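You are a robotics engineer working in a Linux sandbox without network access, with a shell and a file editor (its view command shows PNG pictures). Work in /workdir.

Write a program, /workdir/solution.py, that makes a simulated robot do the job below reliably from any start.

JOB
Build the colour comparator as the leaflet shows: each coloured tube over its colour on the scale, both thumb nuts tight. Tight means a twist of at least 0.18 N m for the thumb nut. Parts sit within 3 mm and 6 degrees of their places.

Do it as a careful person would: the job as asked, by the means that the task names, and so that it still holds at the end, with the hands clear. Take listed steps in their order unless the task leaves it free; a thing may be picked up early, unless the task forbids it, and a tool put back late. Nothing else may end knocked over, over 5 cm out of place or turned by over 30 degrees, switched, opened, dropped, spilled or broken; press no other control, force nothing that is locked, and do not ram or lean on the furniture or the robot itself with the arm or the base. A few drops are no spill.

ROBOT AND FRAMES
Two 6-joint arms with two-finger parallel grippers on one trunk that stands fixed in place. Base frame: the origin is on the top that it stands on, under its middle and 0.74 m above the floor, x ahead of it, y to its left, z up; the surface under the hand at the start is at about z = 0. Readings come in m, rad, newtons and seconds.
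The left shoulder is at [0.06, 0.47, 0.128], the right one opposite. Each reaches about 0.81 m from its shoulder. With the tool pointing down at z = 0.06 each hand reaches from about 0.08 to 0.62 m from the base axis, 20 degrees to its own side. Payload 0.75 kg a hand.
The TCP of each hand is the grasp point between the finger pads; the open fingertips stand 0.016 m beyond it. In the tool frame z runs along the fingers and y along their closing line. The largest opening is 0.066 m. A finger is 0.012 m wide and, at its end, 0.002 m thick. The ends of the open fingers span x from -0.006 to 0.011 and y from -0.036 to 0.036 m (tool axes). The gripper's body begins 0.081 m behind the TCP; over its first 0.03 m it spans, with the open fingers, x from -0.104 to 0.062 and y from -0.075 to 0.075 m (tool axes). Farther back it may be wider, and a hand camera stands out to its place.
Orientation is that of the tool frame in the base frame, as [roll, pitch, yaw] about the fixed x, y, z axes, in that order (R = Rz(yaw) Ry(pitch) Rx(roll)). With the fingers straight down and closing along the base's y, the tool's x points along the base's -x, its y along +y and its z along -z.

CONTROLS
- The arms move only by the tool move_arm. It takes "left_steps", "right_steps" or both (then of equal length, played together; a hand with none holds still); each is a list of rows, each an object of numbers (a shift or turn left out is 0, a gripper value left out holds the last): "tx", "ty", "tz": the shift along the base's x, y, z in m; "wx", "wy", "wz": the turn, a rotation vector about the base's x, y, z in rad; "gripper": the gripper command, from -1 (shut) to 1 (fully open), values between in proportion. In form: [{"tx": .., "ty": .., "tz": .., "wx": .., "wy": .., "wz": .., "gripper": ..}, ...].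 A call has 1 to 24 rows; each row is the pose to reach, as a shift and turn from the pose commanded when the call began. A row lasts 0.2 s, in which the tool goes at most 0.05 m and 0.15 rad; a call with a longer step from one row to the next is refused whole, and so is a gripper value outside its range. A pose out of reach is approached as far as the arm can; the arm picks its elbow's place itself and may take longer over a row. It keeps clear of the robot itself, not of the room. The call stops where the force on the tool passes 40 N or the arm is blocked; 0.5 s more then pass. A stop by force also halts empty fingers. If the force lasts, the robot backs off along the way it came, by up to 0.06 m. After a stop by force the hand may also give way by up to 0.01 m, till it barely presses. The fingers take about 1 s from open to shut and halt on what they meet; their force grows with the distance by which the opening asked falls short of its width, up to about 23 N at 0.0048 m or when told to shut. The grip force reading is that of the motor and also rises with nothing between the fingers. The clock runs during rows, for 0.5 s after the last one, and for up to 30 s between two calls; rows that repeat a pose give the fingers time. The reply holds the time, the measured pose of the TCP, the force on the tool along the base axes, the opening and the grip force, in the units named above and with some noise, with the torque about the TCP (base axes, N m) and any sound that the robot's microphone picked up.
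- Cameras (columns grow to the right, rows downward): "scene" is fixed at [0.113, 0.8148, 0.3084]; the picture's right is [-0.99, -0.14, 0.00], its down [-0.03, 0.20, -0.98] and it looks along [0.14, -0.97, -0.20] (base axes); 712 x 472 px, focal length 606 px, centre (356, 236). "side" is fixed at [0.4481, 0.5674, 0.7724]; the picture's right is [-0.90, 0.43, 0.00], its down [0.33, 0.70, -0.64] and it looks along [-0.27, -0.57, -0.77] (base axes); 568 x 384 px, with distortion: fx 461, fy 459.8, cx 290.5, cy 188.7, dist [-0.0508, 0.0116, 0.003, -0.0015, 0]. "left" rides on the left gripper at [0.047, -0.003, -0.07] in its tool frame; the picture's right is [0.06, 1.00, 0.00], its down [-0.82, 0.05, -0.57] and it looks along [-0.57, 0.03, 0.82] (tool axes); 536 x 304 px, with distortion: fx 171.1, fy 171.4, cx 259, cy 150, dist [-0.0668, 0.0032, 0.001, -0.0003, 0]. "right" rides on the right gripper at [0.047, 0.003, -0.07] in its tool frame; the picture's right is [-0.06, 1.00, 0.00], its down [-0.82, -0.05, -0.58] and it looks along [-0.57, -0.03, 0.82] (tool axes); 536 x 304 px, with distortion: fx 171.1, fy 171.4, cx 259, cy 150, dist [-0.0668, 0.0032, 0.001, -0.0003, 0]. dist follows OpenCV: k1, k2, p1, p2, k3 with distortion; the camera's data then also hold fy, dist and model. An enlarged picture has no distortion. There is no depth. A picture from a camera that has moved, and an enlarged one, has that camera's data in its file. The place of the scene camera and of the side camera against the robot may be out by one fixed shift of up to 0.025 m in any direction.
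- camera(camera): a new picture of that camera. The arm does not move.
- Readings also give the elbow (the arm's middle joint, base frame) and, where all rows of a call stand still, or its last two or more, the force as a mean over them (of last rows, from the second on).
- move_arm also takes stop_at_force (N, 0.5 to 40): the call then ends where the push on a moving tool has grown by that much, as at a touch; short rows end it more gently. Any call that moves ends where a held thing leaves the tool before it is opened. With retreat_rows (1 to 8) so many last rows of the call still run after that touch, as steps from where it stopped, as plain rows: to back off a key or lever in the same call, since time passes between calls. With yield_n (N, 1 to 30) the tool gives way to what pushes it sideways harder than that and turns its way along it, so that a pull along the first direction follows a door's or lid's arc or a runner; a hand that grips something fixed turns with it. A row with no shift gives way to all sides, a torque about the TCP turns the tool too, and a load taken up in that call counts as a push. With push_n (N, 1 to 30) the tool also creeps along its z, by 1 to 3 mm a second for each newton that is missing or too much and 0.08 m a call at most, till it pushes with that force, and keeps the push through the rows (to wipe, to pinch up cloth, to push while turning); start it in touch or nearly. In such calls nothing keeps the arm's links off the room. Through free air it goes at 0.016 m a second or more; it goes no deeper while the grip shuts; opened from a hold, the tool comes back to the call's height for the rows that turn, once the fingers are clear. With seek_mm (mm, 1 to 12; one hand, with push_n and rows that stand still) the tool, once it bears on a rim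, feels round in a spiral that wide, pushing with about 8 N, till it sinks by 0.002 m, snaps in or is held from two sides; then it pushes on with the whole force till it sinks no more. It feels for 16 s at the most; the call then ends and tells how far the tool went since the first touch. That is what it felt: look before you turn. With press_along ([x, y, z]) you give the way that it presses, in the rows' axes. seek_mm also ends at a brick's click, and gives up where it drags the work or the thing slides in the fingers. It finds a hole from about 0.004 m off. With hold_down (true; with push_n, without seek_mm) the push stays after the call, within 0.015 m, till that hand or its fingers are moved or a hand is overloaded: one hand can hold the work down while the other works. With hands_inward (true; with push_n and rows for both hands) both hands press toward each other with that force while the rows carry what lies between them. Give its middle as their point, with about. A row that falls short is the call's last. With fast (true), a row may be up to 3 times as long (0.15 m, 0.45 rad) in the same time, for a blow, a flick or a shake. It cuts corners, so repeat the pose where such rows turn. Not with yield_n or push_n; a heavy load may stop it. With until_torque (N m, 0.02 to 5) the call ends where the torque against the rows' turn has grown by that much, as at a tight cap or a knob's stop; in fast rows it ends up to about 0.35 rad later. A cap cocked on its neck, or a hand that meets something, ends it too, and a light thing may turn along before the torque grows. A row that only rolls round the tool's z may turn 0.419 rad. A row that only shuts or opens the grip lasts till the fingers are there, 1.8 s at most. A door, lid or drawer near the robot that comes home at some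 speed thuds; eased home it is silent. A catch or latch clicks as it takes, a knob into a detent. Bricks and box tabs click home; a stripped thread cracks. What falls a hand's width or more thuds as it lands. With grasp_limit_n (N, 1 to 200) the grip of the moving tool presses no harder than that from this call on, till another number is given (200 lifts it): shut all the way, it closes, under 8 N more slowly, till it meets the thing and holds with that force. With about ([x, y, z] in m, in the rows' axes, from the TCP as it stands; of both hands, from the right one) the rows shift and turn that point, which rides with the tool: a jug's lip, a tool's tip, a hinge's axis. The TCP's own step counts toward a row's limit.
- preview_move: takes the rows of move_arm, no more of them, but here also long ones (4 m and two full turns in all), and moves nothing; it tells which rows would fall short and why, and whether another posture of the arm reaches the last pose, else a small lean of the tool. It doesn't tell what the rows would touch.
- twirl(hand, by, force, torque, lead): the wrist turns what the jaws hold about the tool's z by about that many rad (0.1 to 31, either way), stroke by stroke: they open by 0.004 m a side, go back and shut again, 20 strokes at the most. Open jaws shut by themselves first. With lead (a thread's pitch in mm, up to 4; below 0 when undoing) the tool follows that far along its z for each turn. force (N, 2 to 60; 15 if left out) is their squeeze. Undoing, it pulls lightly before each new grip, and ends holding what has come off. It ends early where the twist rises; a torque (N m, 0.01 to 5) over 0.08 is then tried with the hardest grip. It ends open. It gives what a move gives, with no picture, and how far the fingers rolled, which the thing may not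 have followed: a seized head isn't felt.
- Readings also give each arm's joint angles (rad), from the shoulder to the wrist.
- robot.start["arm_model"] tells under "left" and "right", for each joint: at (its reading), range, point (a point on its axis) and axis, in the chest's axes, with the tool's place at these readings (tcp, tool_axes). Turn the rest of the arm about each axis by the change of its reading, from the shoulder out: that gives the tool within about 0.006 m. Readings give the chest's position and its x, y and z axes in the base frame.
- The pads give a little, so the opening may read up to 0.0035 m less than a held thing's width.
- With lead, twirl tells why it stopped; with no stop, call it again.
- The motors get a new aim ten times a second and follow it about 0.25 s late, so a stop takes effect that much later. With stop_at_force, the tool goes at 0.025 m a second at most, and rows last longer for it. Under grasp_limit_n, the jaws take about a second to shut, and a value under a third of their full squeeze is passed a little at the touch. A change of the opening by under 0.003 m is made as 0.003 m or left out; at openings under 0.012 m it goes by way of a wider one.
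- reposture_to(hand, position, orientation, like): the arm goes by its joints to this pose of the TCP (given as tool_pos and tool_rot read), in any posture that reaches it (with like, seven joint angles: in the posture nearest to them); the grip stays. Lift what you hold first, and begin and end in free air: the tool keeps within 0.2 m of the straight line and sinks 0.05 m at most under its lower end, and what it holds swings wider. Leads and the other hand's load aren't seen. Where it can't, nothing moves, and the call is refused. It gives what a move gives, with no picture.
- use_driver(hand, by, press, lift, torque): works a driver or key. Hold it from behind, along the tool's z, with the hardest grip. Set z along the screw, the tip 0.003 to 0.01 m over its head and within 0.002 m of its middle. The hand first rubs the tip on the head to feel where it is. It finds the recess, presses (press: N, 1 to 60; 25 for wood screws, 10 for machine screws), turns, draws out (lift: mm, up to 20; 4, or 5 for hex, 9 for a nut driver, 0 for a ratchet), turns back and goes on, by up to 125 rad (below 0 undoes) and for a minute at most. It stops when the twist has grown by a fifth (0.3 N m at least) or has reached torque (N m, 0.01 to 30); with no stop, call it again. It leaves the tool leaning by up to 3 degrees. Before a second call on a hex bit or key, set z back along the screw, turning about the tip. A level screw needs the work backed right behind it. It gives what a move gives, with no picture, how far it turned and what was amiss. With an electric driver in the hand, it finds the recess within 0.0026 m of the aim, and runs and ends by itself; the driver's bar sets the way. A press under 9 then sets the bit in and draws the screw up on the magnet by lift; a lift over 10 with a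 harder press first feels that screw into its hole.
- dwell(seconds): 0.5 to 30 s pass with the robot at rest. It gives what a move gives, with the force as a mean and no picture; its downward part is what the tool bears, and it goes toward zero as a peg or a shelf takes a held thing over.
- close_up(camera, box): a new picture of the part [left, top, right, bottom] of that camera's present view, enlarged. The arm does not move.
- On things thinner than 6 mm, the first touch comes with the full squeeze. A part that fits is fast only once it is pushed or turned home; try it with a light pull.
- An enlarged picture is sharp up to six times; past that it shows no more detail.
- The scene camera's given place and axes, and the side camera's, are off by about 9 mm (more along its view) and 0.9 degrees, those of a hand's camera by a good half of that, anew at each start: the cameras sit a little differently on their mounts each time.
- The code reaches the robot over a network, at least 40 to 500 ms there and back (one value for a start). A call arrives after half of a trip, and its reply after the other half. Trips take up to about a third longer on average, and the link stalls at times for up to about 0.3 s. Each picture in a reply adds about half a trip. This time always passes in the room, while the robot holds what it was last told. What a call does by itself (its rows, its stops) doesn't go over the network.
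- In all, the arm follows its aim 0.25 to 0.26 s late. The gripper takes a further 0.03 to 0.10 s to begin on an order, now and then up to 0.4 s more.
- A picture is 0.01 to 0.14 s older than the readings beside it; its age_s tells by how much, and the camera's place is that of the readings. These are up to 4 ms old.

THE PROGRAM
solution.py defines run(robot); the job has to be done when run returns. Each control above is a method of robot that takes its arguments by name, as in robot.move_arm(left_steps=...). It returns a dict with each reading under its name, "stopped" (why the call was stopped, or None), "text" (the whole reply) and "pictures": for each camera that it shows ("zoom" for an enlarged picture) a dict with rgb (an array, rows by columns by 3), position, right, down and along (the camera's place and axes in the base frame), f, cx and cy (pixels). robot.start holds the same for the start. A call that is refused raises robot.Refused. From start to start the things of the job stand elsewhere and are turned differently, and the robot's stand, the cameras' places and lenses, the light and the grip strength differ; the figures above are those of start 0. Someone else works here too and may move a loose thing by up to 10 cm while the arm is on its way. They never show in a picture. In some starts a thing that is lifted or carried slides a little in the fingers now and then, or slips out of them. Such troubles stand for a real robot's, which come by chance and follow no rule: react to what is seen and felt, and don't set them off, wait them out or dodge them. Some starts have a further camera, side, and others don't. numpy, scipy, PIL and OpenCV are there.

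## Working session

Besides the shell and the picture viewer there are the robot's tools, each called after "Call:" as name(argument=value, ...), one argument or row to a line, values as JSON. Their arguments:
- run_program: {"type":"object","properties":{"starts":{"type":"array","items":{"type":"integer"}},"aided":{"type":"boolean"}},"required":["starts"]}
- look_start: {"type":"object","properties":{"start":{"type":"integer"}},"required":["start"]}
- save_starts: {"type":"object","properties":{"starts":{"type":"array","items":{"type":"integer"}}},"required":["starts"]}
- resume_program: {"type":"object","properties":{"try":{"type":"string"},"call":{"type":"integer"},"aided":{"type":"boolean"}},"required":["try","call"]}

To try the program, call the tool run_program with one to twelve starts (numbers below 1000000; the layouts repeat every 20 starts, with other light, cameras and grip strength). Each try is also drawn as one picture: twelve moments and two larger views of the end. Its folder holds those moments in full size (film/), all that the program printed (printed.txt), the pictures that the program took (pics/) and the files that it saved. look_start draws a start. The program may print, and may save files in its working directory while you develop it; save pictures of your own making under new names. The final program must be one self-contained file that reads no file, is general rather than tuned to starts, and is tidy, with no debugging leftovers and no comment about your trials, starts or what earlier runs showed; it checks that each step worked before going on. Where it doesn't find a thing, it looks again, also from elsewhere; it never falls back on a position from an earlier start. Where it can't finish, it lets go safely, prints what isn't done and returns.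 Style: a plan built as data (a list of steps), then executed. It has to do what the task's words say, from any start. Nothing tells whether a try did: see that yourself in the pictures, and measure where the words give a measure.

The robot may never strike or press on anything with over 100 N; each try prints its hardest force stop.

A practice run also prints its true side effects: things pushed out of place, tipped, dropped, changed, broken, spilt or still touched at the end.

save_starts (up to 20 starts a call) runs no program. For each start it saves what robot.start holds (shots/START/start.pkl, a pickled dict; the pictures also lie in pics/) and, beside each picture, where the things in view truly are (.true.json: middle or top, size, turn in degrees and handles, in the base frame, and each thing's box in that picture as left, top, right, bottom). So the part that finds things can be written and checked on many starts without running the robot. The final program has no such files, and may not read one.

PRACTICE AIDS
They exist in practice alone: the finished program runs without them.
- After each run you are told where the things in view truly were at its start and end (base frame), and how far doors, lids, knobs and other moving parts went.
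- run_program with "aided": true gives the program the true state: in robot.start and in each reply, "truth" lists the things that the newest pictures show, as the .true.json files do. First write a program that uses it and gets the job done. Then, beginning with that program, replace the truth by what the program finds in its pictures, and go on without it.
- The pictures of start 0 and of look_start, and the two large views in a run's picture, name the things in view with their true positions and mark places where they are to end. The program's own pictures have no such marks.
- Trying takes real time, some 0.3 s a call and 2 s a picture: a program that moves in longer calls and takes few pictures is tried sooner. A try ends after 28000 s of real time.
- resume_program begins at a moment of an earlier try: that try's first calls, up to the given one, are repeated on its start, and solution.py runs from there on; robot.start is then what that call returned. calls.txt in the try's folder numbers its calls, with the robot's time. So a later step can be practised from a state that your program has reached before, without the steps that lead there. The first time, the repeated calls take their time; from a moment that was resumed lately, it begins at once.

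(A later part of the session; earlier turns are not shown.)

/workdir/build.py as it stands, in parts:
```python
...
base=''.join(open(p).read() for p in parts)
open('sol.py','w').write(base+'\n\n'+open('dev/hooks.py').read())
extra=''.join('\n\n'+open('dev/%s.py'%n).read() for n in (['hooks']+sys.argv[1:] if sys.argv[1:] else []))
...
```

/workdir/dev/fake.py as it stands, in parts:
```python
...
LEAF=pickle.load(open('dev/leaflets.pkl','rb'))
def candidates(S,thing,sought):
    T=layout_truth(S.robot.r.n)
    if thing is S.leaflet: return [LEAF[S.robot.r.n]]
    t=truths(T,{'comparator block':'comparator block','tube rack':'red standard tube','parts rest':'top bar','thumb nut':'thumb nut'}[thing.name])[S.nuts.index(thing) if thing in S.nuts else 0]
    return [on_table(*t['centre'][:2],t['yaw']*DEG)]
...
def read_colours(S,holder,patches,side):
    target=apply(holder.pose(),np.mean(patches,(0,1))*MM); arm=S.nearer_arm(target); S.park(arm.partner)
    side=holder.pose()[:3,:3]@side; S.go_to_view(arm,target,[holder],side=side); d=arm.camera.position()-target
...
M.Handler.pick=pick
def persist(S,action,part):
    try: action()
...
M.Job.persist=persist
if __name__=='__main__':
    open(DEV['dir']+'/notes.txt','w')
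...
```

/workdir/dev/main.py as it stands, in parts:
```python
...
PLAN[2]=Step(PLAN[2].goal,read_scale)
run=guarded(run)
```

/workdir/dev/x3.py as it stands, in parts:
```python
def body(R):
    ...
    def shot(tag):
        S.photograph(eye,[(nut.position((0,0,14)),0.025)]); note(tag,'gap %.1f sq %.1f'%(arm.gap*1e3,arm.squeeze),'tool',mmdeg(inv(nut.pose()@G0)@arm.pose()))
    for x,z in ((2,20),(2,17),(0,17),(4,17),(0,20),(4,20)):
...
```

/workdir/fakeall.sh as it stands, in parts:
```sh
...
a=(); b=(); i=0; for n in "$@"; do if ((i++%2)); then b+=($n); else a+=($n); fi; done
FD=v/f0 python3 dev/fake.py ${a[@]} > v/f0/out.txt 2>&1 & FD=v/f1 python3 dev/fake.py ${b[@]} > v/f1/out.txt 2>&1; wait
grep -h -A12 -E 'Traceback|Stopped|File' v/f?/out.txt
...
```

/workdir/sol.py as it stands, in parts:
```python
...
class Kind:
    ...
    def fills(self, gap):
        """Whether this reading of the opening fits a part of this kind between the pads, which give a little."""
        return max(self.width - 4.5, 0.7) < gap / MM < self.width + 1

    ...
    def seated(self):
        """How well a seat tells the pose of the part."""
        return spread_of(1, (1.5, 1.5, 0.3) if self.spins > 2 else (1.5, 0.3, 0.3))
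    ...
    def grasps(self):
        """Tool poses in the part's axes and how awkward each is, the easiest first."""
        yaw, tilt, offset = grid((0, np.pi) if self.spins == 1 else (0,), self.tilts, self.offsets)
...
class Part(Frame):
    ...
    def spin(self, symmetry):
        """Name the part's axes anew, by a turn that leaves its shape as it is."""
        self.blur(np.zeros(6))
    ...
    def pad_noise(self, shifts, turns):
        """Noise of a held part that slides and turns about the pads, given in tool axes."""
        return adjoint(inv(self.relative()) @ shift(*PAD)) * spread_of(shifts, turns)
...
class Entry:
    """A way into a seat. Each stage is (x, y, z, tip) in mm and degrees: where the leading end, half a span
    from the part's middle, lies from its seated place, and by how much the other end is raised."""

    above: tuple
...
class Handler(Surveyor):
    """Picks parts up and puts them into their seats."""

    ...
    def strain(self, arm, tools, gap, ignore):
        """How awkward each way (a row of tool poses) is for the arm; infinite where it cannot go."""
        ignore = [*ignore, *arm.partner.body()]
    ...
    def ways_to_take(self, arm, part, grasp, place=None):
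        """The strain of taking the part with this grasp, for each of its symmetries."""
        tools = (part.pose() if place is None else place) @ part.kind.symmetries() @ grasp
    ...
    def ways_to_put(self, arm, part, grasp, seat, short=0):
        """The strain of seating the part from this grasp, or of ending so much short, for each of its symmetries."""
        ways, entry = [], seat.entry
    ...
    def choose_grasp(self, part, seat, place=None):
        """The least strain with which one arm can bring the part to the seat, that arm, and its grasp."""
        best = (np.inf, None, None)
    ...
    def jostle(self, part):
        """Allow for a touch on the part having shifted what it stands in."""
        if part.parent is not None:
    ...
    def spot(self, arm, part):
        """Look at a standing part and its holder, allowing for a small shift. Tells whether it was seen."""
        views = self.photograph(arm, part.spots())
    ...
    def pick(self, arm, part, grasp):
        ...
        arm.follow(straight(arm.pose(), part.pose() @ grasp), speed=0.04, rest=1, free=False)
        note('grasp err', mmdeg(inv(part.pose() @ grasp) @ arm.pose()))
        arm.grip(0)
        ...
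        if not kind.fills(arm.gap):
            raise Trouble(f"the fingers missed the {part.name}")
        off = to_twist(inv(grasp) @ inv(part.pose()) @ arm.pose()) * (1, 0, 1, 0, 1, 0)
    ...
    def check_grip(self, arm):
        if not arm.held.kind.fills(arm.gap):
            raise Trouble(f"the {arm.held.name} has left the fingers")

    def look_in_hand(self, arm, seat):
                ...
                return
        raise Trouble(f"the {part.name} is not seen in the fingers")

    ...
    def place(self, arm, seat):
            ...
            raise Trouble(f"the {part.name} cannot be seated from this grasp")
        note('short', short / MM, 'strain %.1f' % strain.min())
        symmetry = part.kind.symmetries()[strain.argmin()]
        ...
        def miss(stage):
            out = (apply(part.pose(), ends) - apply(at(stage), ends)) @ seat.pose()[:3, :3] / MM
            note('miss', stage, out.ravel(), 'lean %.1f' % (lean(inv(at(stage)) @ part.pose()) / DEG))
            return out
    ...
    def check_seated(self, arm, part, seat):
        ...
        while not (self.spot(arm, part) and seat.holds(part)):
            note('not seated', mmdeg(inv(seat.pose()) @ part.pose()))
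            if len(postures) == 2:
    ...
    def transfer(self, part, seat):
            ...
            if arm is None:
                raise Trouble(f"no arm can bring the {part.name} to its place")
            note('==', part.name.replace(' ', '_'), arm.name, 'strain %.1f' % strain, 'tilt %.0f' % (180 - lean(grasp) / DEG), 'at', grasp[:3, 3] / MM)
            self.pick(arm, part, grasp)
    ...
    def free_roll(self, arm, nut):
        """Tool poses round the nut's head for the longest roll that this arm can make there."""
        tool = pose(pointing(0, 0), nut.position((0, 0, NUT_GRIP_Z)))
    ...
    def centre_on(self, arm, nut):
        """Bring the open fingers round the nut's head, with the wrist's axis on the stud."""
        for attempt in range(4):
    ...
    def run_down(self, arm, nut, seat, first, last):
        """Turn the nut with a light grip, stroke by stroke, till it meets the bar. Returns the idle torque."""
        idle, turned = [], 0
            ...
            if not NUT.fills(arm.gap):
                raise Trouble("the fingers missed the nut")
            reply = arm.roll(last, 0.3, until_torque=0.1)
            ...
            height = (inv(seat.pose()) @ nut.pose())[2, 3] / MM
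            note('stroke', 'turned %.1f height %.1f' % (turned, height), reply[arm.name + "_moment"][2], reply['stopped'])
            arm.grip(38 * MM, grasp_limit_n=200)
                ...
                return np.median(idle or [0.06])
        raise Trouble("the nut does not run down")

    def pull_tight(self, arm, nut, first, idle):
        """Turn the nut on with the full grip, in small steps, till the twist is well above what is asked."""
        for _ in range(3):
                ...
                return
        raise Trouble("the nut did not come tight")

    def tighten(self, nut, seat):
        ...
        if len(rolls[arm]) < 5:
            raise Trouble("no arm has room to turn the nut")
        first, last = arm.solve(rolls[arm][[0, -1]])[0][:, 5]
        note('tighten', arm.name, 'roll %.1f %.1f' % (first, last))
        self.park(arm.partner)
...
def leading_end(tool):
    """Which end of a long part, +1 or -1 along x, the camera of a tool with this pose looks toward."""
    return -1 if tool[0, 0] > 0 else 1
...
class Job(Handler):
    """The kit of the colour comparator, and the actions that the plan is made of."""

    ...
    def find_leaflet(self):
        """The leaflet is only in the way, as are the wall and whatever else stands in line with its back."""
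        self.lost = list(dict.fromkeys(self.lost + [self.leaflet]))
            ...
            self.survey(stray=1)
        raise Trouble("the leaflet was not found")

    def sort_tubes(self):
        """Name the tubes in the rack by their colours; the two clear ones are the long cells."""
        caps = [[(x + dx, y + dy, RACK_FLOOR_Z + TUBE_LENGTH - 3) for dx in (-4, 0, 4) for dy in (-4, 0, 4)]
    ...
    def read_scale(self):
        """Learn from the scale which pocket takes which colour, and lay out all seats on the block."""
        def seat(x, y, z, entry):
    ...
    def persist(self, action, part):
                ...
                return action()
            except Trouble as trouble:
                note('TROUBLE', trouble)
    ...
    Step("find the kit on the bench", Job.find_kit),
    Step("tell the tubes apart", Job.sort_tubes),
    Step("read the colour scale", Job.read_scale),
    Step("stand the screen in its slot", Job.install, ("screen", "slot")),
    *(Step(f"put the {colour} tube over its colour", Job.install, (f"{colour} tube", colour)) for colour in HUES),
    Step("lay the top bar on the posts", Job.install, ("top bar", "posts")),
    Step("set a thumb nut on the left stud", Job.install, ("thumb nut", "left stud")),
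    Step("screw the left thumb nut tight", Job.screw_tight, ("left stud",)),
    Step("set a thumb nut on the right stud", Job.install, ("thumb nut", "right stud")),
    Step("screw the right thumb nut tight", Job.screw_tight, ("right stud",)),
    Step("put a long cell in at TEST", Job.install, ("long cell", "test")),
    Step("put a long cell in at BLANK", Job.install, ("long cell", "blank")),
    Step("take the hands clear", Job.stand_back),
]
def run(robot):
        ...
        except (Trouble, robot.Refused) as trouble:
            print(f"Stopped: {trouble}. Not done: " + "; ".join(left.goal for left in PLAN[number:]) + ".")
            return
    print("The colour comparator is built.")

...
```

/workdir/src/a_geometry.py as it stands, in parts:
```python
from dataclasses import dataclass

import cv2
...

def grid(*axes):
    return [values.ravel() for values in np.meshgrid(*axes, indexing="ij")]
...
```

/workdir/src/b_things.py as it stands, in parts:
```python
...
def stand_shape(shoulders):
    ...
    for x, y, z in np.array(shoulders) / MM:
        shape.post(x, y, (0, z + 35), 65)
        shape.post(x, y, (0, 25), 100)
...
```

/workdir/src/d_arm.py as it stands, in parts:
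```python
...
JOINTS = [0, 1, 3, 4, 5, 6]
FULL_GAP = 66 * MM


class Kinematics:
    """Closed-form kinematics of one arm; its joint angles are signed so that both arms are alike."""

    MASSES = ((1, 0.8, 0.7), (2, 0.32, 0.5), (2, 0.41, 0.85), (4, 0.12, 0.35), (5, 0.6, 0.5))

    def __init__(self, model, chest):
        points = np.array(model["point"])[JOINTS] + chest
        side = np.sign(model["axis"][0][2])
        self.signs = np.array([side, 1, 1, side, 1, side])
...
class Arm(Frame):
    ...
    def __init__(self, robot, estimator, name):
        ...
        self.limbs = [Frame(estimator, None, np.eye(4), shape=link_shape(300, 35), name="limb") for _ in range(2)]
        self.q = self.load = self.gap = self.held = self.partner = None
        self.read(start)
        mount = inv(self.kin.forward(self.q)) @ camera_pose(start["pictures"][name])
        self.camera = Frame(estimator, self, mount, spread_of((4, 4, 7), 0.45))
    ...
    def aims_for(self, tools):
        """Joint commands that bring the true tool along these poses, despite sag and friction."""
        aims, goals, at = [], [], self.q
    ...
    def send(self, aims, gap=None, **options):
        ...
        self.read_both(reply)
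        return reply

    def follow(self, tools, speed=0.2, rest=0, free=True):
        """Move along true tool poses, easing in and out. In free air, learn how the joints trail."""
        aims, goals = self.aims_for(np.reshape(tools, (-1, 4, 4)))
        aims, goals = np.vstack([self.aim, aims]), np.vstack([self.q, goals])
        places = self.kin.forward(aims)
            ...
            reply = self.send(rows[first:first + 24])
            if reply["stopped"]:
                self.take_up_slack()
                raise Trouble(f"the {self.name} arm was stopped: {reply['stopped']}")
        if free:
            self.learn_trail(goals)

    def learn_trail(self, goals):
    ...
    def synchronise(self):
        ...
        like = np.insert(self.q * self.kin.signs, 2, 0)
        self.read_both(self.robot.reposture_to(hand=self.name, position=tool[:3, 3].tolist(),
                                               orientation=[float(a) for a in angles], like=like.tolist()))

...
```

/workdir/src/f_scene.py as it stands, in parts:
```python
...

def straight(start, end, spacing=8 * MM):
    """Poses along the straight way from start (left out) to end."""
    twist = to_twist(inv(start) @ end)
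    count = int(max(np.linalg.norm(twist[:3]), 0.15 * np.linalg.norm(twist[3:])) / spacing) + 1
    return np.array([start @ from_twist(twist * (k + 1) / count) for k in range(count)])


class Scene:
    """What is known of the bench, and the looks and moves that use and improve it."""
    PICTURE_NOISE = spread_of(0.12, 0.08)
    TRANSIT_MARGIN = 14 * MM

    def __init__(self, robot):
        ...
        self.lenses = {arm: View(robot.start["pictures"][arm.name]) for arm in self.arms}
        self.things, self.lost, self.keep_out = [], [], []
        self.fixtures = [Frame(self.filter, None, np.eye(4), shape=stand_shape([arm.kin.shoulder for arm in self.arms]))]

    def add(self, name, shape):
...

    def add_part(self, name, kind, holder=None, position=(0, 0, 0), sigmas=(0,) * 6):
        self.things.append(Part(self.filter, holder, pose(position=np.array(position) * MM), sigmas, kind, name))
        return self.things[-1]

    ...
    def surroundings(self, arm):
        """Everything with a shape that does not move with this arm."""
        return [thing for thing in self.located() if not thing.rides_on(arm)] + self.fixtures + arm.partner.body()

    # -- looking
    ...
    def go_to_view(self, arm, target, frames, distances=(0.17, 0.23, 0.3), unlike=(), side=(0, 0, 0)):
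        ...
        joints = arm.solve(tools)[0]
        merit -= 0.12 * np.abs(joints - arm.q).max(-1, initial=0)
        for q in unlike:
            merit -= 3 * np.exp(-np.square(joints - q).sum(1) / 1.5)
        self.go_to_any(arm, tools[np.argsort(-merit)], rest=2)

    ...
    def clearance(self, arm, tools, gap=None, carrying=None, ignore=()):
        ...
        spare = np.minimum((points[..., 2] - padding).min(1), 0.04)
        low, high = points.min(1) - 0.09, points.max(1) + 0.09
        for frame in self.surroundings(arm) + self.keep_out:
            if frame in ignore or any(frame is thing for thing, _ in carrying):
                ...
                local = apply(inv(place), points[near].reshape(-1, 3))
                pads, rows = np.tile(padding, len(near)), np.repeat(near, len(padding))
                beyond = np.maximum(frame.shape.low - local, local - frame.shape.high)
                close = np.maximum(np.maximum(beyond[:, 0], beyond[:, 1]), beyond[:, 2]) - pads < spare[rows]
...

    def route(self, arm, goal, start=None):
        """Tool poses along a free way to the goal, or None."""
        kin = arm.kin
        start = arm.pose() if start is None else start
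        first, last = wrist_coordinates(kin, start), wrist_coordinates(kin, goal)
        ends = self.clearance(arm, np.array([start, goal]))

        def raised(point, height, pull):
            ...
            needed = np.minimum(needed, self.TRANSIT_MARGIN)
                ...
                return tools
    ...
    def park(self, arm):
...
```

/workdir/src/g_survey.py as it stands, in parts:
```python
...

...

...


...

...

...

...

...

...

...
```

View /workdir/v/a.png

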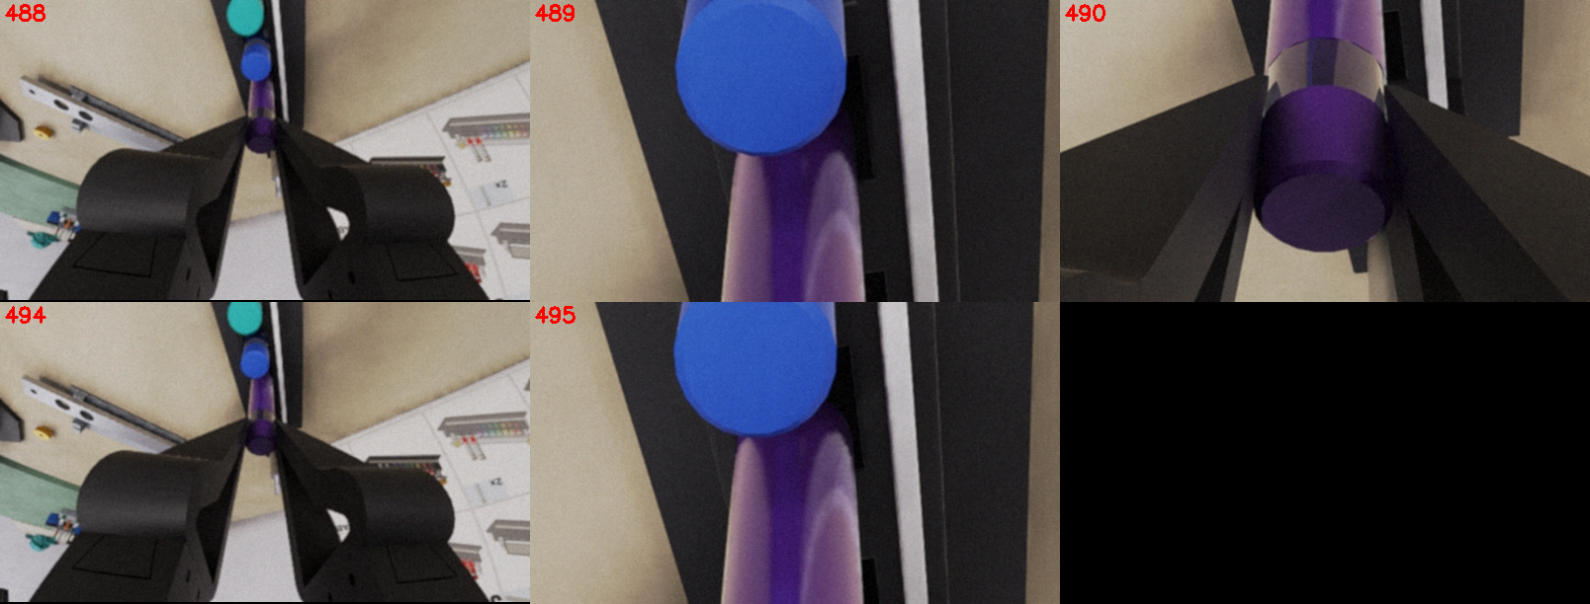

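```bash
cd /workdir && cat > t8.py <<'EOF'
from sol import *
import glob,re
for run in sorted(glob.glob('runs/019*')+glob.glob('runs/020*')):
    L=pickle.load(open(run+'/log.pkl','rb')); A=None
    for i,(n,k,r) in enumerate(L):
        m=re.search(r'(left|right) hand out of reach.*',r.get('text',''))
        if m:
            side=m.group(1); kin=Kinematics(L[0][2]['arm_model'][side],np.round(L[0][2]['chest position'],3))
            ro,p,y=r[side+'_tool_rot']; T=pose(turn(2,y)@turn(1,p)@turn(0,ro),r[side+'_tool_pos']); q=kin.inverse(T)[0]
            P=apply(T,palm_shape().skin); d=np.hypot(*(P[:,:2]-kin.shoulder[:2]).T); j=d.argmin()
            up=kin.links(q)[0]; U=apply(inv(up),P); du=np.hypot(U[:,0],U[:,1])
            if i<640 or 'start50' not in run: print(run[-7:],i,m.group(0)[48:150],'| axis %.3f at z %.3f'%(d[j],P[j,2]),palm_shape().skin[j],'upper %.3f'%du.min(),U[du.argmin()],T[:3,2])
    s=open(run+'/notes.txt').read(); out=[]
    for b in s.split(' == ')[1:]:
        b=b.split('STEP')[0]; ms=re.findall(r'miss (\(.*?\)) \[(.*?)\]',b)
        jam=sum(max(float(x) for x in v.split()[2::3])>4.5 for st,v in ms if st in('(0, 0, 25, 0)','(0, 0, 69, 0)','(0, 0, 24, 0)','(0, 0, 5, 0)','(0, 0, 1, 0)','(0, 0, 17.5, 1.5)','(0, 0, 7, 0.5)') or st.endswith(('24, 6)','23, 6)','22, 6)','20, 0)')))
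        out.append('%s:%d/%d'%(b[:3],jam,len(ms)))
    print(run[-7:],' '.join(out))
EOF
python3 t8.py
```

```text
start40 scr:0/8 red:0/7 ora:0/5 yel:0/5 gre:0/5 tea:0/0
start41 scr:0/0 scr:0/0
start42 scr:0/8 red:1/8 ora:0/5 yel:0/5 gre:0/5 tea:0/5 blu:0/5 pur:0/5 top:0/10 thu:0/6 thu:0/6 lon:0/8 lon:0/6
start43 937 e arm can: row 11 (row 11: joint 5 at its end (1 is at the shoulder); short by 0.003 m and 0.017 rad) | axis 0.461 at z 0.231 [ 0.06 -0.01 -0.08] upper 0.034 [ 0.03 -0.    0.59] [-0.21 -0.34 -0.92]
start43 scr:0/10 red:0/9 ora:1/8 yel:1/10 gre:0/5 tea:2/11 blu:2/11 pur:0/7 top:0/0 top:21/89 thu:3/24 thu:0/16 lon:0/6 lon:0/6
start44 scr:0/8 red:0/5 ora:0/5 yel:0/5 gre:0/5 tea:0/5 blu:0/7 pur:0/5 top:0/6 thu:0/6 thu:0/6 lon:0/0
start45 scr:1/11
start47 scr:0/8 red:0/5 ora:0/5 yel:1/10 gre:0/5 tea:0/5 blu:0/5 pur:0/5 top:0/10 thu:0/6 thu:0/8 lon:0/6 lon:0/6
start48 570  arm can: row 11 (row 11: the arm would meet the other arm; short by 0.02 m and 0.017 rad) | axis 0.415 at z 0.389 [ 0.04  0.04 -0.23] upper 0.212 [0.21 0.02 0.44] [ 0.25 -0.18 -0.95]
start48 575  arm can: row 10 (row 10: the arm would meet the other arm; short by 0.01 m and 0.017 rad) | axis 0.405 at z 0.371 [ 0.04  0.04 -0.23] upper 0.227 [0.23 0.02 0.41] [ 0.24 -0.18 -0.95]
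start48 615  arm can: row 17 (row 17: the arm would meet the other arm; short by 0.004 m and 0.035 rad) | axis 0.408 at z 0.371 [ 0.04  0.04 -0.23] upper 0.225 [0.22 0.02 0.42] [ 0.23 -0.11 -0.97]
start48 663  arm can: row 11 (row 11: the arm would meet the other arm; short by 0.036 m and 0.035 rad) | axis 0.407 at z 0.400 [ 0.04  0.04 -0.23] upper 0.209 [0.21 0.01 0.44] [ 0.21 -0.08 -0.97]
start48 702  arm can: row 24 (row 24: the arm would meet the other arm; short by 0.004 m and 0.0 rad) | axis 0.412 at z 0.251 [ 0.06  0.01 -0.1 ] upper 0.214 [0.21 0.01 0.43] [ 0.16  0.01 -0.99]
start48 703  arm can: row 2 (row 2: the arm would meet the other arm; short by 0.005 m and 0.0 rad) | axis 0.412 at z 0.251 [ 0.06  0.01 -0.1 ] upper 0.214 [0.21 0.01 0.43] [ 0.16  0.01 -0.99]
start48 scr:2/19 red:0/5 ora:0/5 yel:0/5 gre:0/5 tea:2/11 blu:1/8 pur:9/72
start49 scr:0/8 red:0/5 ora:0/5 yel:0/5 gre:0/5 tea:0/5 blu:0/7 pur:0/5 top:0/10 thu:0/6 thu:0/6 lon:0/8 lon:0/6
start50 596 e arm can: row 14 (row 14: the arm would meet the robot's body; short by 0.024 m and 0.0 rad) | axis 0.081 at z 0.183 [-0.02 -0.07 -0.07] upper 0.092 [0.09 0.01 0.03] [ 0.16 -0.44 -0.88]
start50 599 e arm can: row 10 (row 10: the arm would meet the robot's body; short by 0.008 m and 0.0 rad) | axis 0.083 at z 0.182 [-0.02 -0.07 -0.07] upper 0.093 [0.09 0.01 0.03] [ 0.16 -0.44 -0.88]
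start50 602 e arm can: row 18 (row 18: the arm would meet the robot's body; short by 0.003 m and 0.0 rad) | axis 0.083 at z 0.183 [-0.02 -0.07 -0.07] upper 0.093 [0.09 0.01 0.04] [ 0.16 -0.44 -0.88]
start50 613 e arm can: row 13 (row 13: the arm would meet the robot's body; short by 0.027 m and 0.017 rad) | axis 0.083 at z 0.183 [-0.02 -0.07 -0.07] upper 0.093 [0.09 0.01 0.04] [ 0.16 -0.44 -0.88]
start50 616 e arm can: row 10 (row 10: the arm would meet the robot's body; short by 0.007 m and 0.0 rad) | axis 0.082 at z 0.183 [-0.02 -0.07 -0.07] upper 0.092 [0.09 0.01 0.04] [ 0.16 -0.44 -0.88]
start50 619 e arm can: row 18 (row 18: the arm would meet the robot's body; short by 0.006 m and 0.0 rad) | axis 0.082 at z 0.184 [-0.02 -0.07 -0.07] upper 0.092 [0.09 0.01 0.04] [ 0.16 -0.45 -0.88]
start50 630 e arm can: row 13 (row 13: the arm would meet the robot's body; short by 0.03 m and 0.017 rad) | axis 0.081 at z 0.184 [-0.02 -0.07 -0.07] upper 0.092 [0.09 0.01 0.04] [ 0.16 -0.45 -0.88]
start50 633 e arm can: row 10 (row 10: the arm would meet the robot's body; short by 0.008 m and 0.0 rad) | axis 0.080 at z 0.184 [-0.02 -0.07 -0.07] upper 0.090 [0.09 0.01 0.04] [ 0.15 -0.45 -0.88]
start50 636 e arm can: row 20 (row 20: the arm would meet the robot's body; short by 0.009 m and 0.0 rad) | axis 0.079 at z 0.184 [-0.02 -0.07 -0.07] upper 0.089 [0.09 0.01 0.04] [ 0.15 -0.46 -0.87]
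start50 scr:0/10 red:0/5 ora:0/5 yel:0/5 gre:0/5 tea:0/7 blu:0/7 pur:0/5 top:0/8 thu:0/6 thu:0/0 thu:0/0 thu:0/0 thu:0/0 thu:0/0 thu:0/0
```

```bash
cd /workdir && python3 rp.py 020_start45 right 106 156 | cut -c1-200; python3 pic.py 020_start45 3 530 114,115,116,147,148,149,150
```

```text
106 move 7 [ 0.     0.001 -0.014 -0.    -0.     0.002] [0.3272, 0.0952, 0.1165] [1.169, 0.74, 0.0, 0.867, -0.138, 1.131, 0.284] F [5.1, 12.2, 1.8] 0.0019 
112 move 6 [-0.001  0.007 -0.007  0.001 -0.001  0.001] [0.3282, 0.0988, 0.117] [1.171, 0.745, 0.0, 0.859, -0.143, 1.119, 0.288] F [-5.3, -13.8, -3.2] 0.0019 
118 move 9 [-0.001 -0.001  0.031  0.021 -0.006  0.004] [0.3263, 0.0997, 0.13] [1.175, 0.747, 0.0, 0.815, -0.14, 1.164, 0.276] F [0.5, 1.2, -4.7] 0.0019 
119 move 3 [ 0.006 -0.007  0.005 -0.016  0.006 -0.01 ] [0.3293, 0.0927, 0.1339] [1.164, 0.737, 0.0, 0.813, -0.136, 1.192, 0.271] F [1.3, 3.0, -4.0] 0.0019 
120 move 10 [-0.004  0.001 -0.03  -0.03   0.011  0.005] [0.3266, 0.0933, 0.1244] [1.169, 0.745, 0.0, 0.829, -0.138, 1.182, 0.274] F [-3.3, -9.0, -2.1] 0.0019 
126 move 7 [ 0.001  0.     0.031  0.032 -0.016  0.001] [0.3276, 0.0955, 0.138] [1.169, 0.744, 0.0, 0.787, -0.138, 1.208, 0.272] F [0.3, -1.3, -5.2] 0.0019 
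127 move 7 [-0.001 -0.    -0.014 -0.002  0.004 -0.   ] [0.3267, 0.0952, 0.1257] [1.169, 0.742, 0.0, 0.833, -0.138, 1.168, 0.267] F [7.3, 17.6, 0.7] 0.0019 
133 move 7 [ 0.001  0.001 -0.013  0.002 -0.003  0.001] [0.3272, 0.096, 0.119] [1.169, 0.738, 0.0, 0.864, -0.14, 1.129, 0.276] F [4.9, 11.9, 1.4] 0.0019 
139 move 10 [-0.003  0.003 -0.012 -0.023  0.01  -0.002] [0.3258, 0.0963, 0.1153] [1.175, 0.749, 0.0, 0.853, -0.147, 1.143, 0.29] F [-4.5, -13.0, -3.3] 0.0019 
145 move 13 [ 0.011  0.011 -0.     0.001  0.003 -0.003] [0.3347, 0.1076, 0.1148] [1.168, 0.829, 0.0, 0.707, -0.138, 1.203, 0.274] F [-6.5, -15.3, -3.3] 0.0019 
151 repo 0  [0.3349, 0.1078, 0.1149] [1.168, 0.831, 0.0, 0.703, -0.138, 1.206, 0.274] F [-6.7, -13.7, -2.6] 0.0019 
154 repo 0  [0.3352, 0.1074, 0.1163] [1.166, 0.833, 0.0, 0.696, -0.14, 1.215, 0.272] F [0.5, 3.7, 0.6] 0.0019 
155 move 8 [-0.    -0.002  0.032 -0.01   0.002 -0.001] [0.335, 0.107, 0.1518] [1.166, 0.857, 0.0, 0.531, -0.133, 1.351, 0.255] F [-6.9, -16.0, -4.6] 0.0019 
```

View /workdir/v/a.png

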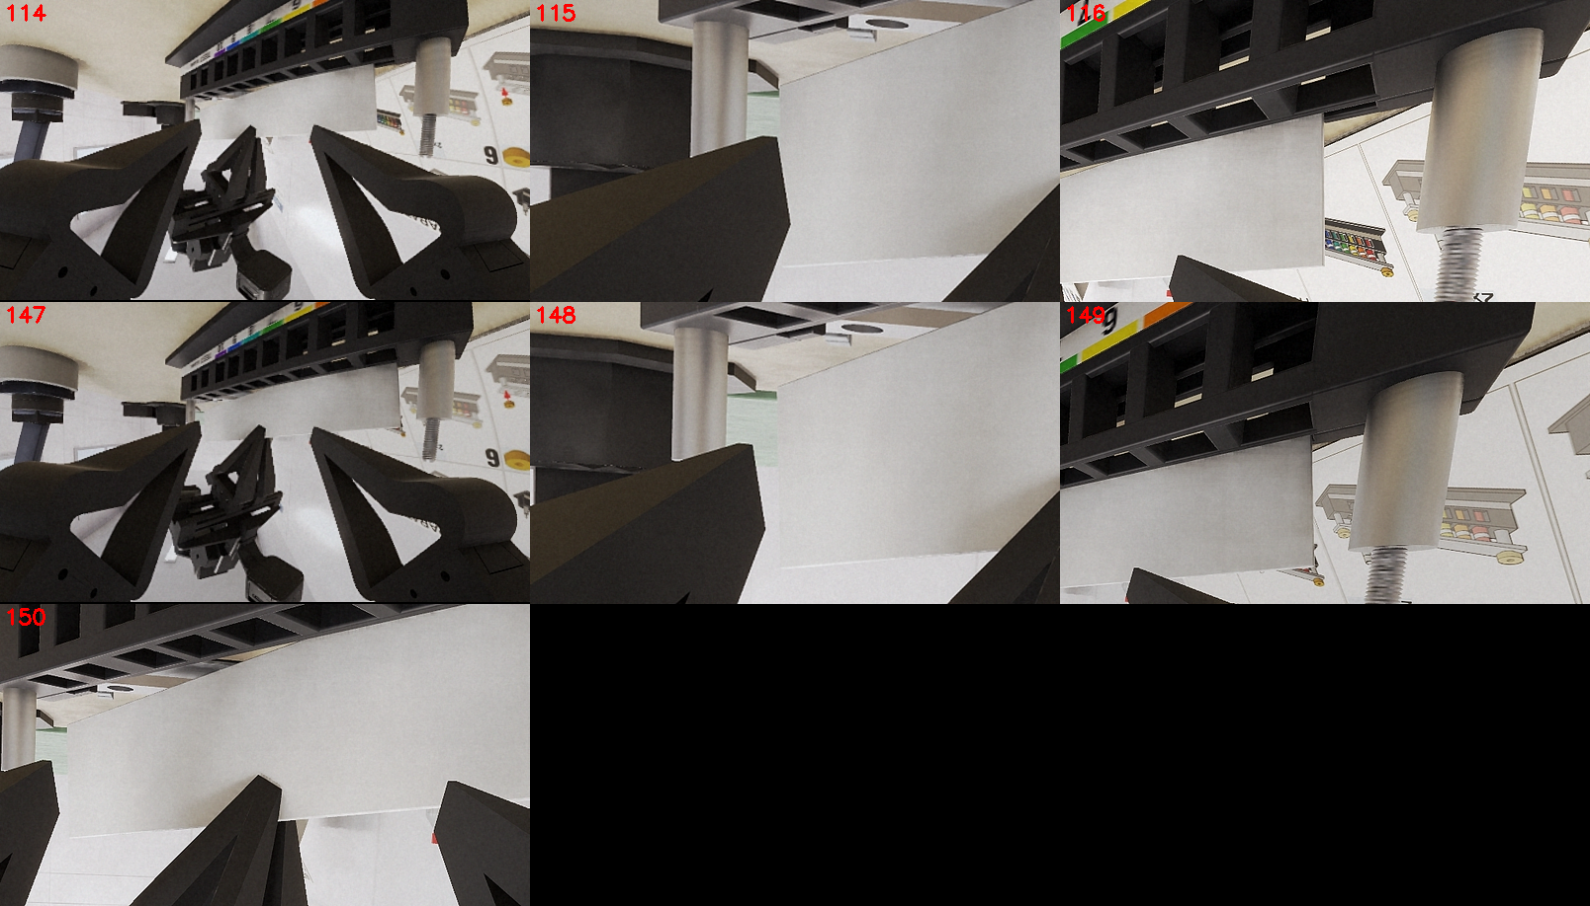

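```bash
cd /workdir && grep -E "short|TROUBLE|miss \(0, 0, (25|78)" runs/020_start48/notes.txt | sed -n '/^\[46/,$p' | sed -E 's/ +/ /g' | cut -c1-70 | paste - - ; grep "purple tube 0" runs/020_start48/notes.txt | sed -E 's/ +/ /g' | awk 'NR>3' | tail -12 | cut -c1-90; python3 rp.py 019_start43 left 936 938;  python3 rp.py 019_start43 right 936 938; python3 rp.py 020_start48 left 477 484 | cut -c1-200
```

```text
[462] short 0.0 strain 3.0	[466] miss (0, 0, 78, 0) [-0.08 0.03 5.12 -0.08 0.03 5.12] lean 0.7
[480] miss (0, 0, 25, 0) [-0.92 -0.16 7.22 -0.92 -0.16 7.22] lean 0.5	[490] miss (0, 0, 25, 0) [-0.01 -1.07 7.99 -0.01 -1.07 7.99] lean 0.2
[500] miss (0, 0, 25, 0) [-0.39 -0.75 7.51 -0.39 -0.75 7.51] lean 0.2	[510] miss (0, 0, 25, 0) [ 0.2 -1.17 7.91 0.2 -1.17 7.91] lean 0.7
[520] miss (0, 0, 25, 0) [-0.55 -0.65 7.39 -0.55 -0.65 7.39] lean 0.2	[530] miss (0, 0, 25, 0) [-0.5 -0.44 7.02 -0.5 -0.44 7.02] lean 1.0
[540] miss (0, 0, 25, 0) [-0.06 -0.82 7.48 -0.06 -0.82 7.48] lean 0.6	[550] miss (0, 0, 25, 0) [-0.13 -0.92 7.36 -0.13 -0.92 7.36] lean 1.0
[560] miss (0, 0, 25, 0) [-0.44 -0.53 7.16 -0.44 -0.53 7.16] lean 0.7	[561] TROUBLE the purple tube did not go in
[569] short 2.0 strain 1.6	[573] miss (0, 0, 78, 0) [-28.63 143.62 14.14 -28.63 143.62 14.14] lea
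[653] TROUBLE the purple tube did not go in	[662] short 0.0 strain 0.9
[666] miss (0, 0, 78, 0) [-58.48 149.61 9.91 -58.48 149.61 9.91] lean 	[766] TROUBLE the purple tube did not go in
[775] TROUBLE the purple tube cannot be seated from this grasp	[782] TROUBLE the purple tube cannot be seated from this grasp
[789] TROUBLE the purple tube cannot be seated from this grasp	
[653] fit 215 0.0s purple tube 0.77/0.75/198 d[ 1.2 -0. -1.9 0. -1. 0. ]
[666] fit 219 0.0s purple tube 0.74/0.72/198 d[ 0.2 0. -0.3 -0. 0.1 -0. ]
[674] fit 221 0.1s purple tube 0.75/0.75/198 d[-0.1 -0. 0.1 -0. -0. -0. ]
[682] fit 223 0.0s purple tube 0.77/0.79/194 d[ 1.4 0. -1.2 0. -1.2 0. ]
[691] fit 225 0.0s purple tube 0.78/0.81/196 d[ 2.2 0. -1. -0. -1.7 0. ]
[700] fit 227 0.0s purple tube 0.80/0.82/200 d[ 2.4 0. -2. -0. -2. 0. ]
[711] fit 229 0.0s purple tube 0.79/0.75/206 d[ 1.2 -0. -1.3 -0. -0.9 0. ]
[722] fit 231 0.0s purple tube 0.77/0.78/206 d[ 0.1 -0.2 -0.2 -0. 0. -0. ]
[733] fit 233 0.0s purple tube 0.79/0.87/206 d[ 0. -0.1 0.1 -0. -0.1 -0. ]
[744] fit 235 0.0s purple tube 0.75/0.80/206 d[ 0. -0.1 0. -0.1 -0. -0. ]
[755] fit 237 0.0s purple tube 0.77/0.81/206 d[ 0. -0. 0. -0. -0.1 -0. ]
[766] fit 239 0.0s purple tube 0.79/0.82/206 d[ 0.1 -0.1 -0.1 -0. -0. -0. ]
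936 move 7 [ 0.001  0.001  0.008 -0.018  0.007 -0.003] [0.2757, -0.0325, 0.1322] [1.1, 0.841, 0.0, 0.616, 0.035, 2.061, 0.056] F [-7.7, -14.7, -6.1] 0.0294 
937 move 17 [-0.002 -0.004  0.008 -0.081  0.044  0.005] [0.2767, -0.0307, 0.1355] [1.1, 0.927, 0.0, 0.449, 0.038, 2.178, 0.058] F [-0.1, -1.0, -2.2] 0.0294 
477 move 8 [ 0.001 -0.    -0.013 -0.004 -0.005  0.001] [0.3592, -0.0574, 0.1269] [1.08, 0.778, 0.0, 0.731, -0.079, 1.36, 0.33] F [6.2, -13.0, 5.5] 0.0144 
481 move 7 [ 0.     0.     0.008  0.014  0.005 -0.003] [0.359, -0.057, 0.1427] [1.08, 0.785, 0.0, 0.663, -0.079, 1.419, 0.323] F [-6.9, 12.8, -4.4] 0.0144 
482 move 3 [ 0.     0.001  0.015 -0.026 -0.016  0.005] [0.3603, -0.0571, 0.1403] [1.08, 0.784, 0.0, 0.675, -0.082, 1.407, 0.323] F [6.3, -10.9, -1.1] 0.0144 
483 move 6 [-0.002 -0.002 -0.009 -0.002 -0.    -0.004] [0.3596, -0.0575, 0.1333] [1.08, 0.771, 0.0, 0.723, -0.082, 1.367, 0.326] F [9.6, -17.9, 1.9] 0.0144 
```

```bash
cd /workdir && cp -r src src_v020 && cat > src/c_parts.py <<'EOF'


# ---------------------------------------------------------------- parts and their seats

PAD = np.array([2, 0, 8]) * MM
FINGER_END = np.array([(-1, 0, 16), (9, 0, 16)]) * MM


@dataclass(frozen=True, eq=False)
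class Kind:
    """How one kind of part is handled; lengths in mm, angles in degrees. Spots (x, y, z, radius) are what
    a camera enlarges; tilts and offsets along x make up the grasps."""

    shape: Shape
    width: float
    opening: float
    tip_height: float
    spins: int
    spots: tuple
    tilts: tuple = (0,)
    offsets: tuple = (0,)

    def fills(self, gap):
        """Whether this reading of the opening fits a part of this kind between the pads, which give a little."""
        return max(self.width - 4.5, 0.7) < gap / MM < self.width + 1

    @property
    def seated(self):
        """How well a seat tells the pose of the part."""
        return spread_of(1, (1.5, 1.5, 0.3) if self.spins > 2 else (1.5, 0.3, 0.3))

    def symmetries(self):
        return pose(turn(2, np.arange(self.spins) * 2 * np.pi / self.spins))

    def grasps(self):
        """Tool poses in the part's axes and how awkward each is, the easiest first."""
        yaw, tilt, offset = grid((0, np.pi) if self.spins == 1 else (0,), self.tilts, self.offsets)
        rotation = pointing(yaw, tilt * DEG)
        lowest = ((FINGER_END - PAD) @ rotation[:, 2].T).min(0)
        tools = pose(rotation, np.c_[offset * MM, 0 * offset, self.tip_height * MM - lowest] - rotation @ PAD)
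        costs = np.square(tilt / 35) + np.square(offset / 35)
        order = np.argsort(costs, kind="stable")
        return tools[order], costs[order]


TUBE = Kind(tube_shape(TUBE_LENGTH), 16, 34, 54, 24, ((0, 0, 5, 20), (0, 0, 60, 18)), (0, 15, 30, 45))
CELL = Kind(tube_shape(CELL_LENGTH), 16, 34, 100, 24, ((0, 0, 5, 20), (0, 0, 108, 18)), (0, 15, 30, 45, 55))
SCREEN = Kind(screen_shape(), 3, 26, 37, 2, ((-108, 0, 20, 40), (108, 0, 20, 40), (0, 0, 30, 45)),
              (-10, 0, 10, 20, 30, 40, 50), (-70, -50, -25, 0, 25, 50, 70))
BAR = Kind(bar_shape(), 30, 50, -4, 1, ((-STUD_X, 0, 4, 25), (STUD_X, 0, 4, 25), (84, 0, 8, 35)),
           (-10, 0, 10, 20, 30, 40), (-50, -25, 0, 25, 50))
NUT = Kind(nut_shape(), 26, 46, 3.5, 24, ((0, 0, 10, 22),), (0, 15, 30, 45))


@dataclass(frozen=True)
class Entry:
    """A way into a seat. Each stage is (x, y, z, tip) in mm and degrees: where the leading end, half a span
    from the part's middle, lies from its seated place, and by how much the other end is raised. At the gate
    the part must be within the tolerance; inside, it has stuck if it stays more than lag above a stage."""

    above: tuple
    hover: tuple
    gate: tuple
    inside: tuple
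    tolerance: float
    lag: float = 5.5
    watched: bool = True
    span: float = 0
    play: float = 2.7

    def pose(self, stage, lead):
        x, y, z, tip = stage
        end = lead * self.span / 2 * MM
        return shift(end + lead * x * MM, y * MM, z * MM) @ pose(turn(1, lead * tip * DEG)) @ shift(-end)


POCKET = Entry((0, 0, 78, 0), (0, 0, 48, 0), (0, 0, 38, 0), ((0, 0, 25, 0),), 1.2, watched=False)
BAR_HOLE = Entry((0, 0, 102, 0), (0, 0, 94, 0), (0, 0, 84, 0), ((0, 0, 69, 0), (0, 0, 24, 0)), 1.3)
SLOT = Entry((-15, 10, 56, 6), (-15, 2, 46, 6), (-15, 2, 38, 6),
             ((-15, 2, 24, 6), (-15, -1.7, 23, 6), (0.3, -1.5, 22, 6), (1, -1.3, 20, 0)), 1.8, 7.5, span=230)
STUDS = Entry((0, 0, 36, 2.2), (0, 0, 34, 2.2), (0, 0, 25, 2.2), ((0, 0, 15, 2.2), (0, 0, 8, 0.5)), 0.9, 4.8, span=2 * STUD_X)
THREAD = Entry((0, 0, 22, 0), (0, 0, 20, 0), (0, 0, 11, 0), ((0, 0, 5, 0), (0, 0, 1, 0)), 1.0, 4.5)
RACK_HOLE = Entry((0, 0, 50, 0), (0, 0, 34, 0), (0, 0, 26, 0), ((0, 0, 13, 0),), 1.3)
CLIPS = Entry((0, 0, 36, 2), (0, 0, 30, 2), (0, 0, 20, 2), ((0, 0, 10, 2), (0, 0, 5, 0)), 0.9, 4.8, span=180)
FLAT = Entry((0, 0, 35, 0), (0, 0, 25, 0), (0, 0, 8, 0), (), 5, watched=False, play=10)


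@dataclass(frozen=True, eq=False)
class Seat:
    """Where a part stands or is to stand: a pose on a holder, or on the bench if there is none."""

    holder: Frame
    local: np.ndarray
    entry: Entry

    @classmethod
    def on(cls, holder, position, entry):
        return cls(holder, shift(*np.array(position) * MM), entry)

    def pose(self):
        return self.local if self.holder is None else self.holder.pose() @ self.local

    def holds(self, part):
        off = inv(self.pose()) @ part.pose()
        return max(np.hypot(*off[:2, 3]), off[2, 3], -off[2, 3] / 2) < self.entry.play * MM and lean(off) < 5 * DEG


class Part(Frame):
    """A loose part of the kit; seat is where it stands, or last stood."""

    def __init__(self, estimator, name, kind, seat, sigmas):
        super().__init__(estimator, seat.holder, seat.local, sigmas, kind.shape, name)
        self.kind, self.seat = kind, seat

    def spots(self):
        return [(self.position(spot[:3]), spot[3] * MM) for spot in self.kind.spots]

    def with_holder(self):
        return [self] if self.parent is None else [self.parent, self]

    def settle(self, seat):
        self.seat = seat
        self.put(seat.holder, seat.local, self.kind.seated)

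    def spin(self, symmetry):
        """Name the part's axes anew, by a turn that leaves its shape as it is."""
        self.blur(np.zeros(6))
        self.filter.mix(self.slots, adjoint(inv(symmetry)))
        self.local = self.local @ symmetry

    def pad_noise(self, shifts, turns):
        """Noise of a held part that slides and turns about the pads, given in tool axes."""
        return adjoint(inv(self.relative()) @ shift(*PAD)) * spread_of(shifts, turns)
EOF
cat > src/h_handling.py <<'EOF'


# ---------------------------------------------------------------- picking and placing

def leading_end(tool):
    """Which end of a long part, +1 or -1 along x, the camera of a tool with this pose looks toward."""
    return -1 if tool[0, 0] > 0 else 1


class Insertion:
    """Brings the part that an arm holds into a seat, with a look after every move."""

    def __init__(self, scene, arm, seat):
        self.scene, self.arm, self.part, self.seat, self.entry = scene, arm, arm.held, seat, seat.entry
        grasp = inv(self.part.relative())
        for self.short in (0, 2, 4, 8, 12):
            strain = scene.ways_to_put(arm, self.part, grasp, seat, self.short * MM)
            if np.isfinite(strain.min()):
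                break
        else:
            raise Trouble(f"the {self.part.name} cannot be seated from this grasp")
        note('short', self.short, 'strain %.1f' % strain.min())
        self.symmetry = self.part.kind.symmetries()[strain.argmin()]
        self.lead = leading_end(self.symmetry @ grasp)
        self.cameras, self.watched_from, self.aside = [arm], [], np.eye(4)

    def goal(self, stage):
        return self.seat.pose() @ self.aside @ self.entry.pose(stage, self.lead) @ self.symmetry

    def tool_for(self, stage):
        return self.goal(stage) @ inv(self.part.relative())

    def miss(self, stage):
        """By how many mm both ends of the part lie off a stage, in the seat's axes."""
        ends = np.array([(side * self.entry.span / 2 * MM, 0, 0) for side in (-1, 1)])
        out = (apply(self.part.pose(), ends) - apply(self.goal(stage), ends)) @ self.seat.pose()[:3, :3] / MM  # dev
        note('miss', stage, out.ravel()[:6 if self.entry.span else 3], 'lean %.1f' % (lean(inv(self.goal(stage)) @ self.part.pose()) / DEG), 'sd', doubt(self))
        return (apply(self.part.pose(), ends) - apply(self.goal(stage), ends)) @ self.seat.pose()[:3, :3] / MM

    def move(self, stage, speed, free=False):
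        self.arm.slide(self.tool_for(stage), speed, free)

    def watch(self):
        """Bring the other hand's camera to the work, to a place from which it has not watched yet."""
        other = self.arm.partner
        other.grip(FULL_GAP)
        self.scene.go_to_view(other, self.part.position(), [self.part, self.seat.holder], (0.2, 0.26, 0.33), self.watched_from)
        self.watched_from.append(other.q)
        self.cameras = [self.arm, other]

    def look(self):
        """See where the part, which may have slid in the fingers, lies against its seat."""
        scene, part, holder = self.scene, self.part, self.seat.holder
        if not part.kind.fills(self.arm.gap) and np.hypot(*self.miss(self.entry.gate)[0, :2]) < 20:
            part.seat = self.seat
        scene.check_grip(self.arm)
        shots = {eyes: scene.photograph(eyes, part.spots()) for eyes in self.cameras}

        def seen(frame, noise, tries):
            frame.blur(noise)
            return any([scene.register(eyes, views, [frame], tries) for eyes, views in shots.items()])

        if holder and not (seen(holder, spread_of((0.15, 0.15, 0), (0, 0, 0.05)), 4) or seen(holder, scene.NUDGE, 16)):
            raise scene.missing(holder)
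        if not any(seen(part, part.pad_noise((slide, 0.03, slide), (0.03, slide, 0.03)), tries)
                   for slide, tries in ((0.7, 3), (4, 16))):
            raise Trouble(f"the {part.name} is not seen in the fingers")

    def line_up(self):
        """Come down to the gate, always from above so that the joints trail alike, till the aim is good."""
        for attempt in range(7):
            self.move(self.entry.hover, 0.04, free=True)
            self.move(self.entry.gate, 0.025, free=True)
            self.look()
            if np.hypot(*self.miss(self.entry.gate)[:, :2].T).max() < self.entry.tolerance * (1 + 0.15 * attempt):
                return

    def sink(self):
        """Go in stage by stage. Where the part sticks, draw it out again and return False."""
        for stage in self.entry.inside:
            self.move(stage, 0.02)
            self.look()
            if self.miss(stage)[:, 2].max() > self.entry.lag:
                rise = self.miss(self.entry.gate)[:, 2].min() * -MM
                self.arm.slide(shift(z=rise + 3 * MM) @ self.arm.pose(), 0.03)
                note('JAM')
                return False
        self.move((0, 0, self.short + 2, 0), 0.04)
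        self.move((0, 0, self.short - 3, 0), 0.02)
        return True

    def run(self):
        scene, arm, holder = self.scene, self.arm, self.seat.holder
        scene.park(arm.partner)
        scene.go_to(arm, self.tool_for(self.entry.above), rest=1)
        note('own view', holder and scene.view_merit(arm, self.tool_for(self.entry.gate), [holder]))
        if holder and (self.entry.watched or arm.shunned or scene.view_merit(arm, self.tool_for(self.entry.gate), [holder]) < -0.7):
            self.watch()
        self.look()
        for jams in range(5):
            self.line_up()
            if self.sink():
                return
            if len(self.cameras) == 1 or jams == 2:
                self.watch()
                self.look()
            self.aside = shift(*scene.random.normal(size=2) * 0.25 * jams * MM)
        raise Trouble(f"the {self.part.name} did not go in")


class Handler(Surveyor):
    """Picks parts up and puts them into their seats."""

    HOVER = 35 * MM
    NUDGE = spread_of((3, 3, 0), (0, 0, 1))

    # -- choosing

    def strain(self, arm, tools, gap, ignore):
        """How awkward each way (a row of tool poses) is for the arm; infinite where it cannot go."""
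        ignore = [*ignore, *arm.partner.body()]
        joints, room = arm.solve(tools)
        room = room.min(1)
        strain = np.where(room > 0.03, 0.05 / (room + 0.02).clip(0.01) + 0.25 * np.abs(joints[:, 0, 3])
                          + 0.03 * np.abs(joints[:, 0, 5]) + likeness(joints[:, 0], arm.shunned), np.inf)
        spare = np.full(len(tools), np.inf)
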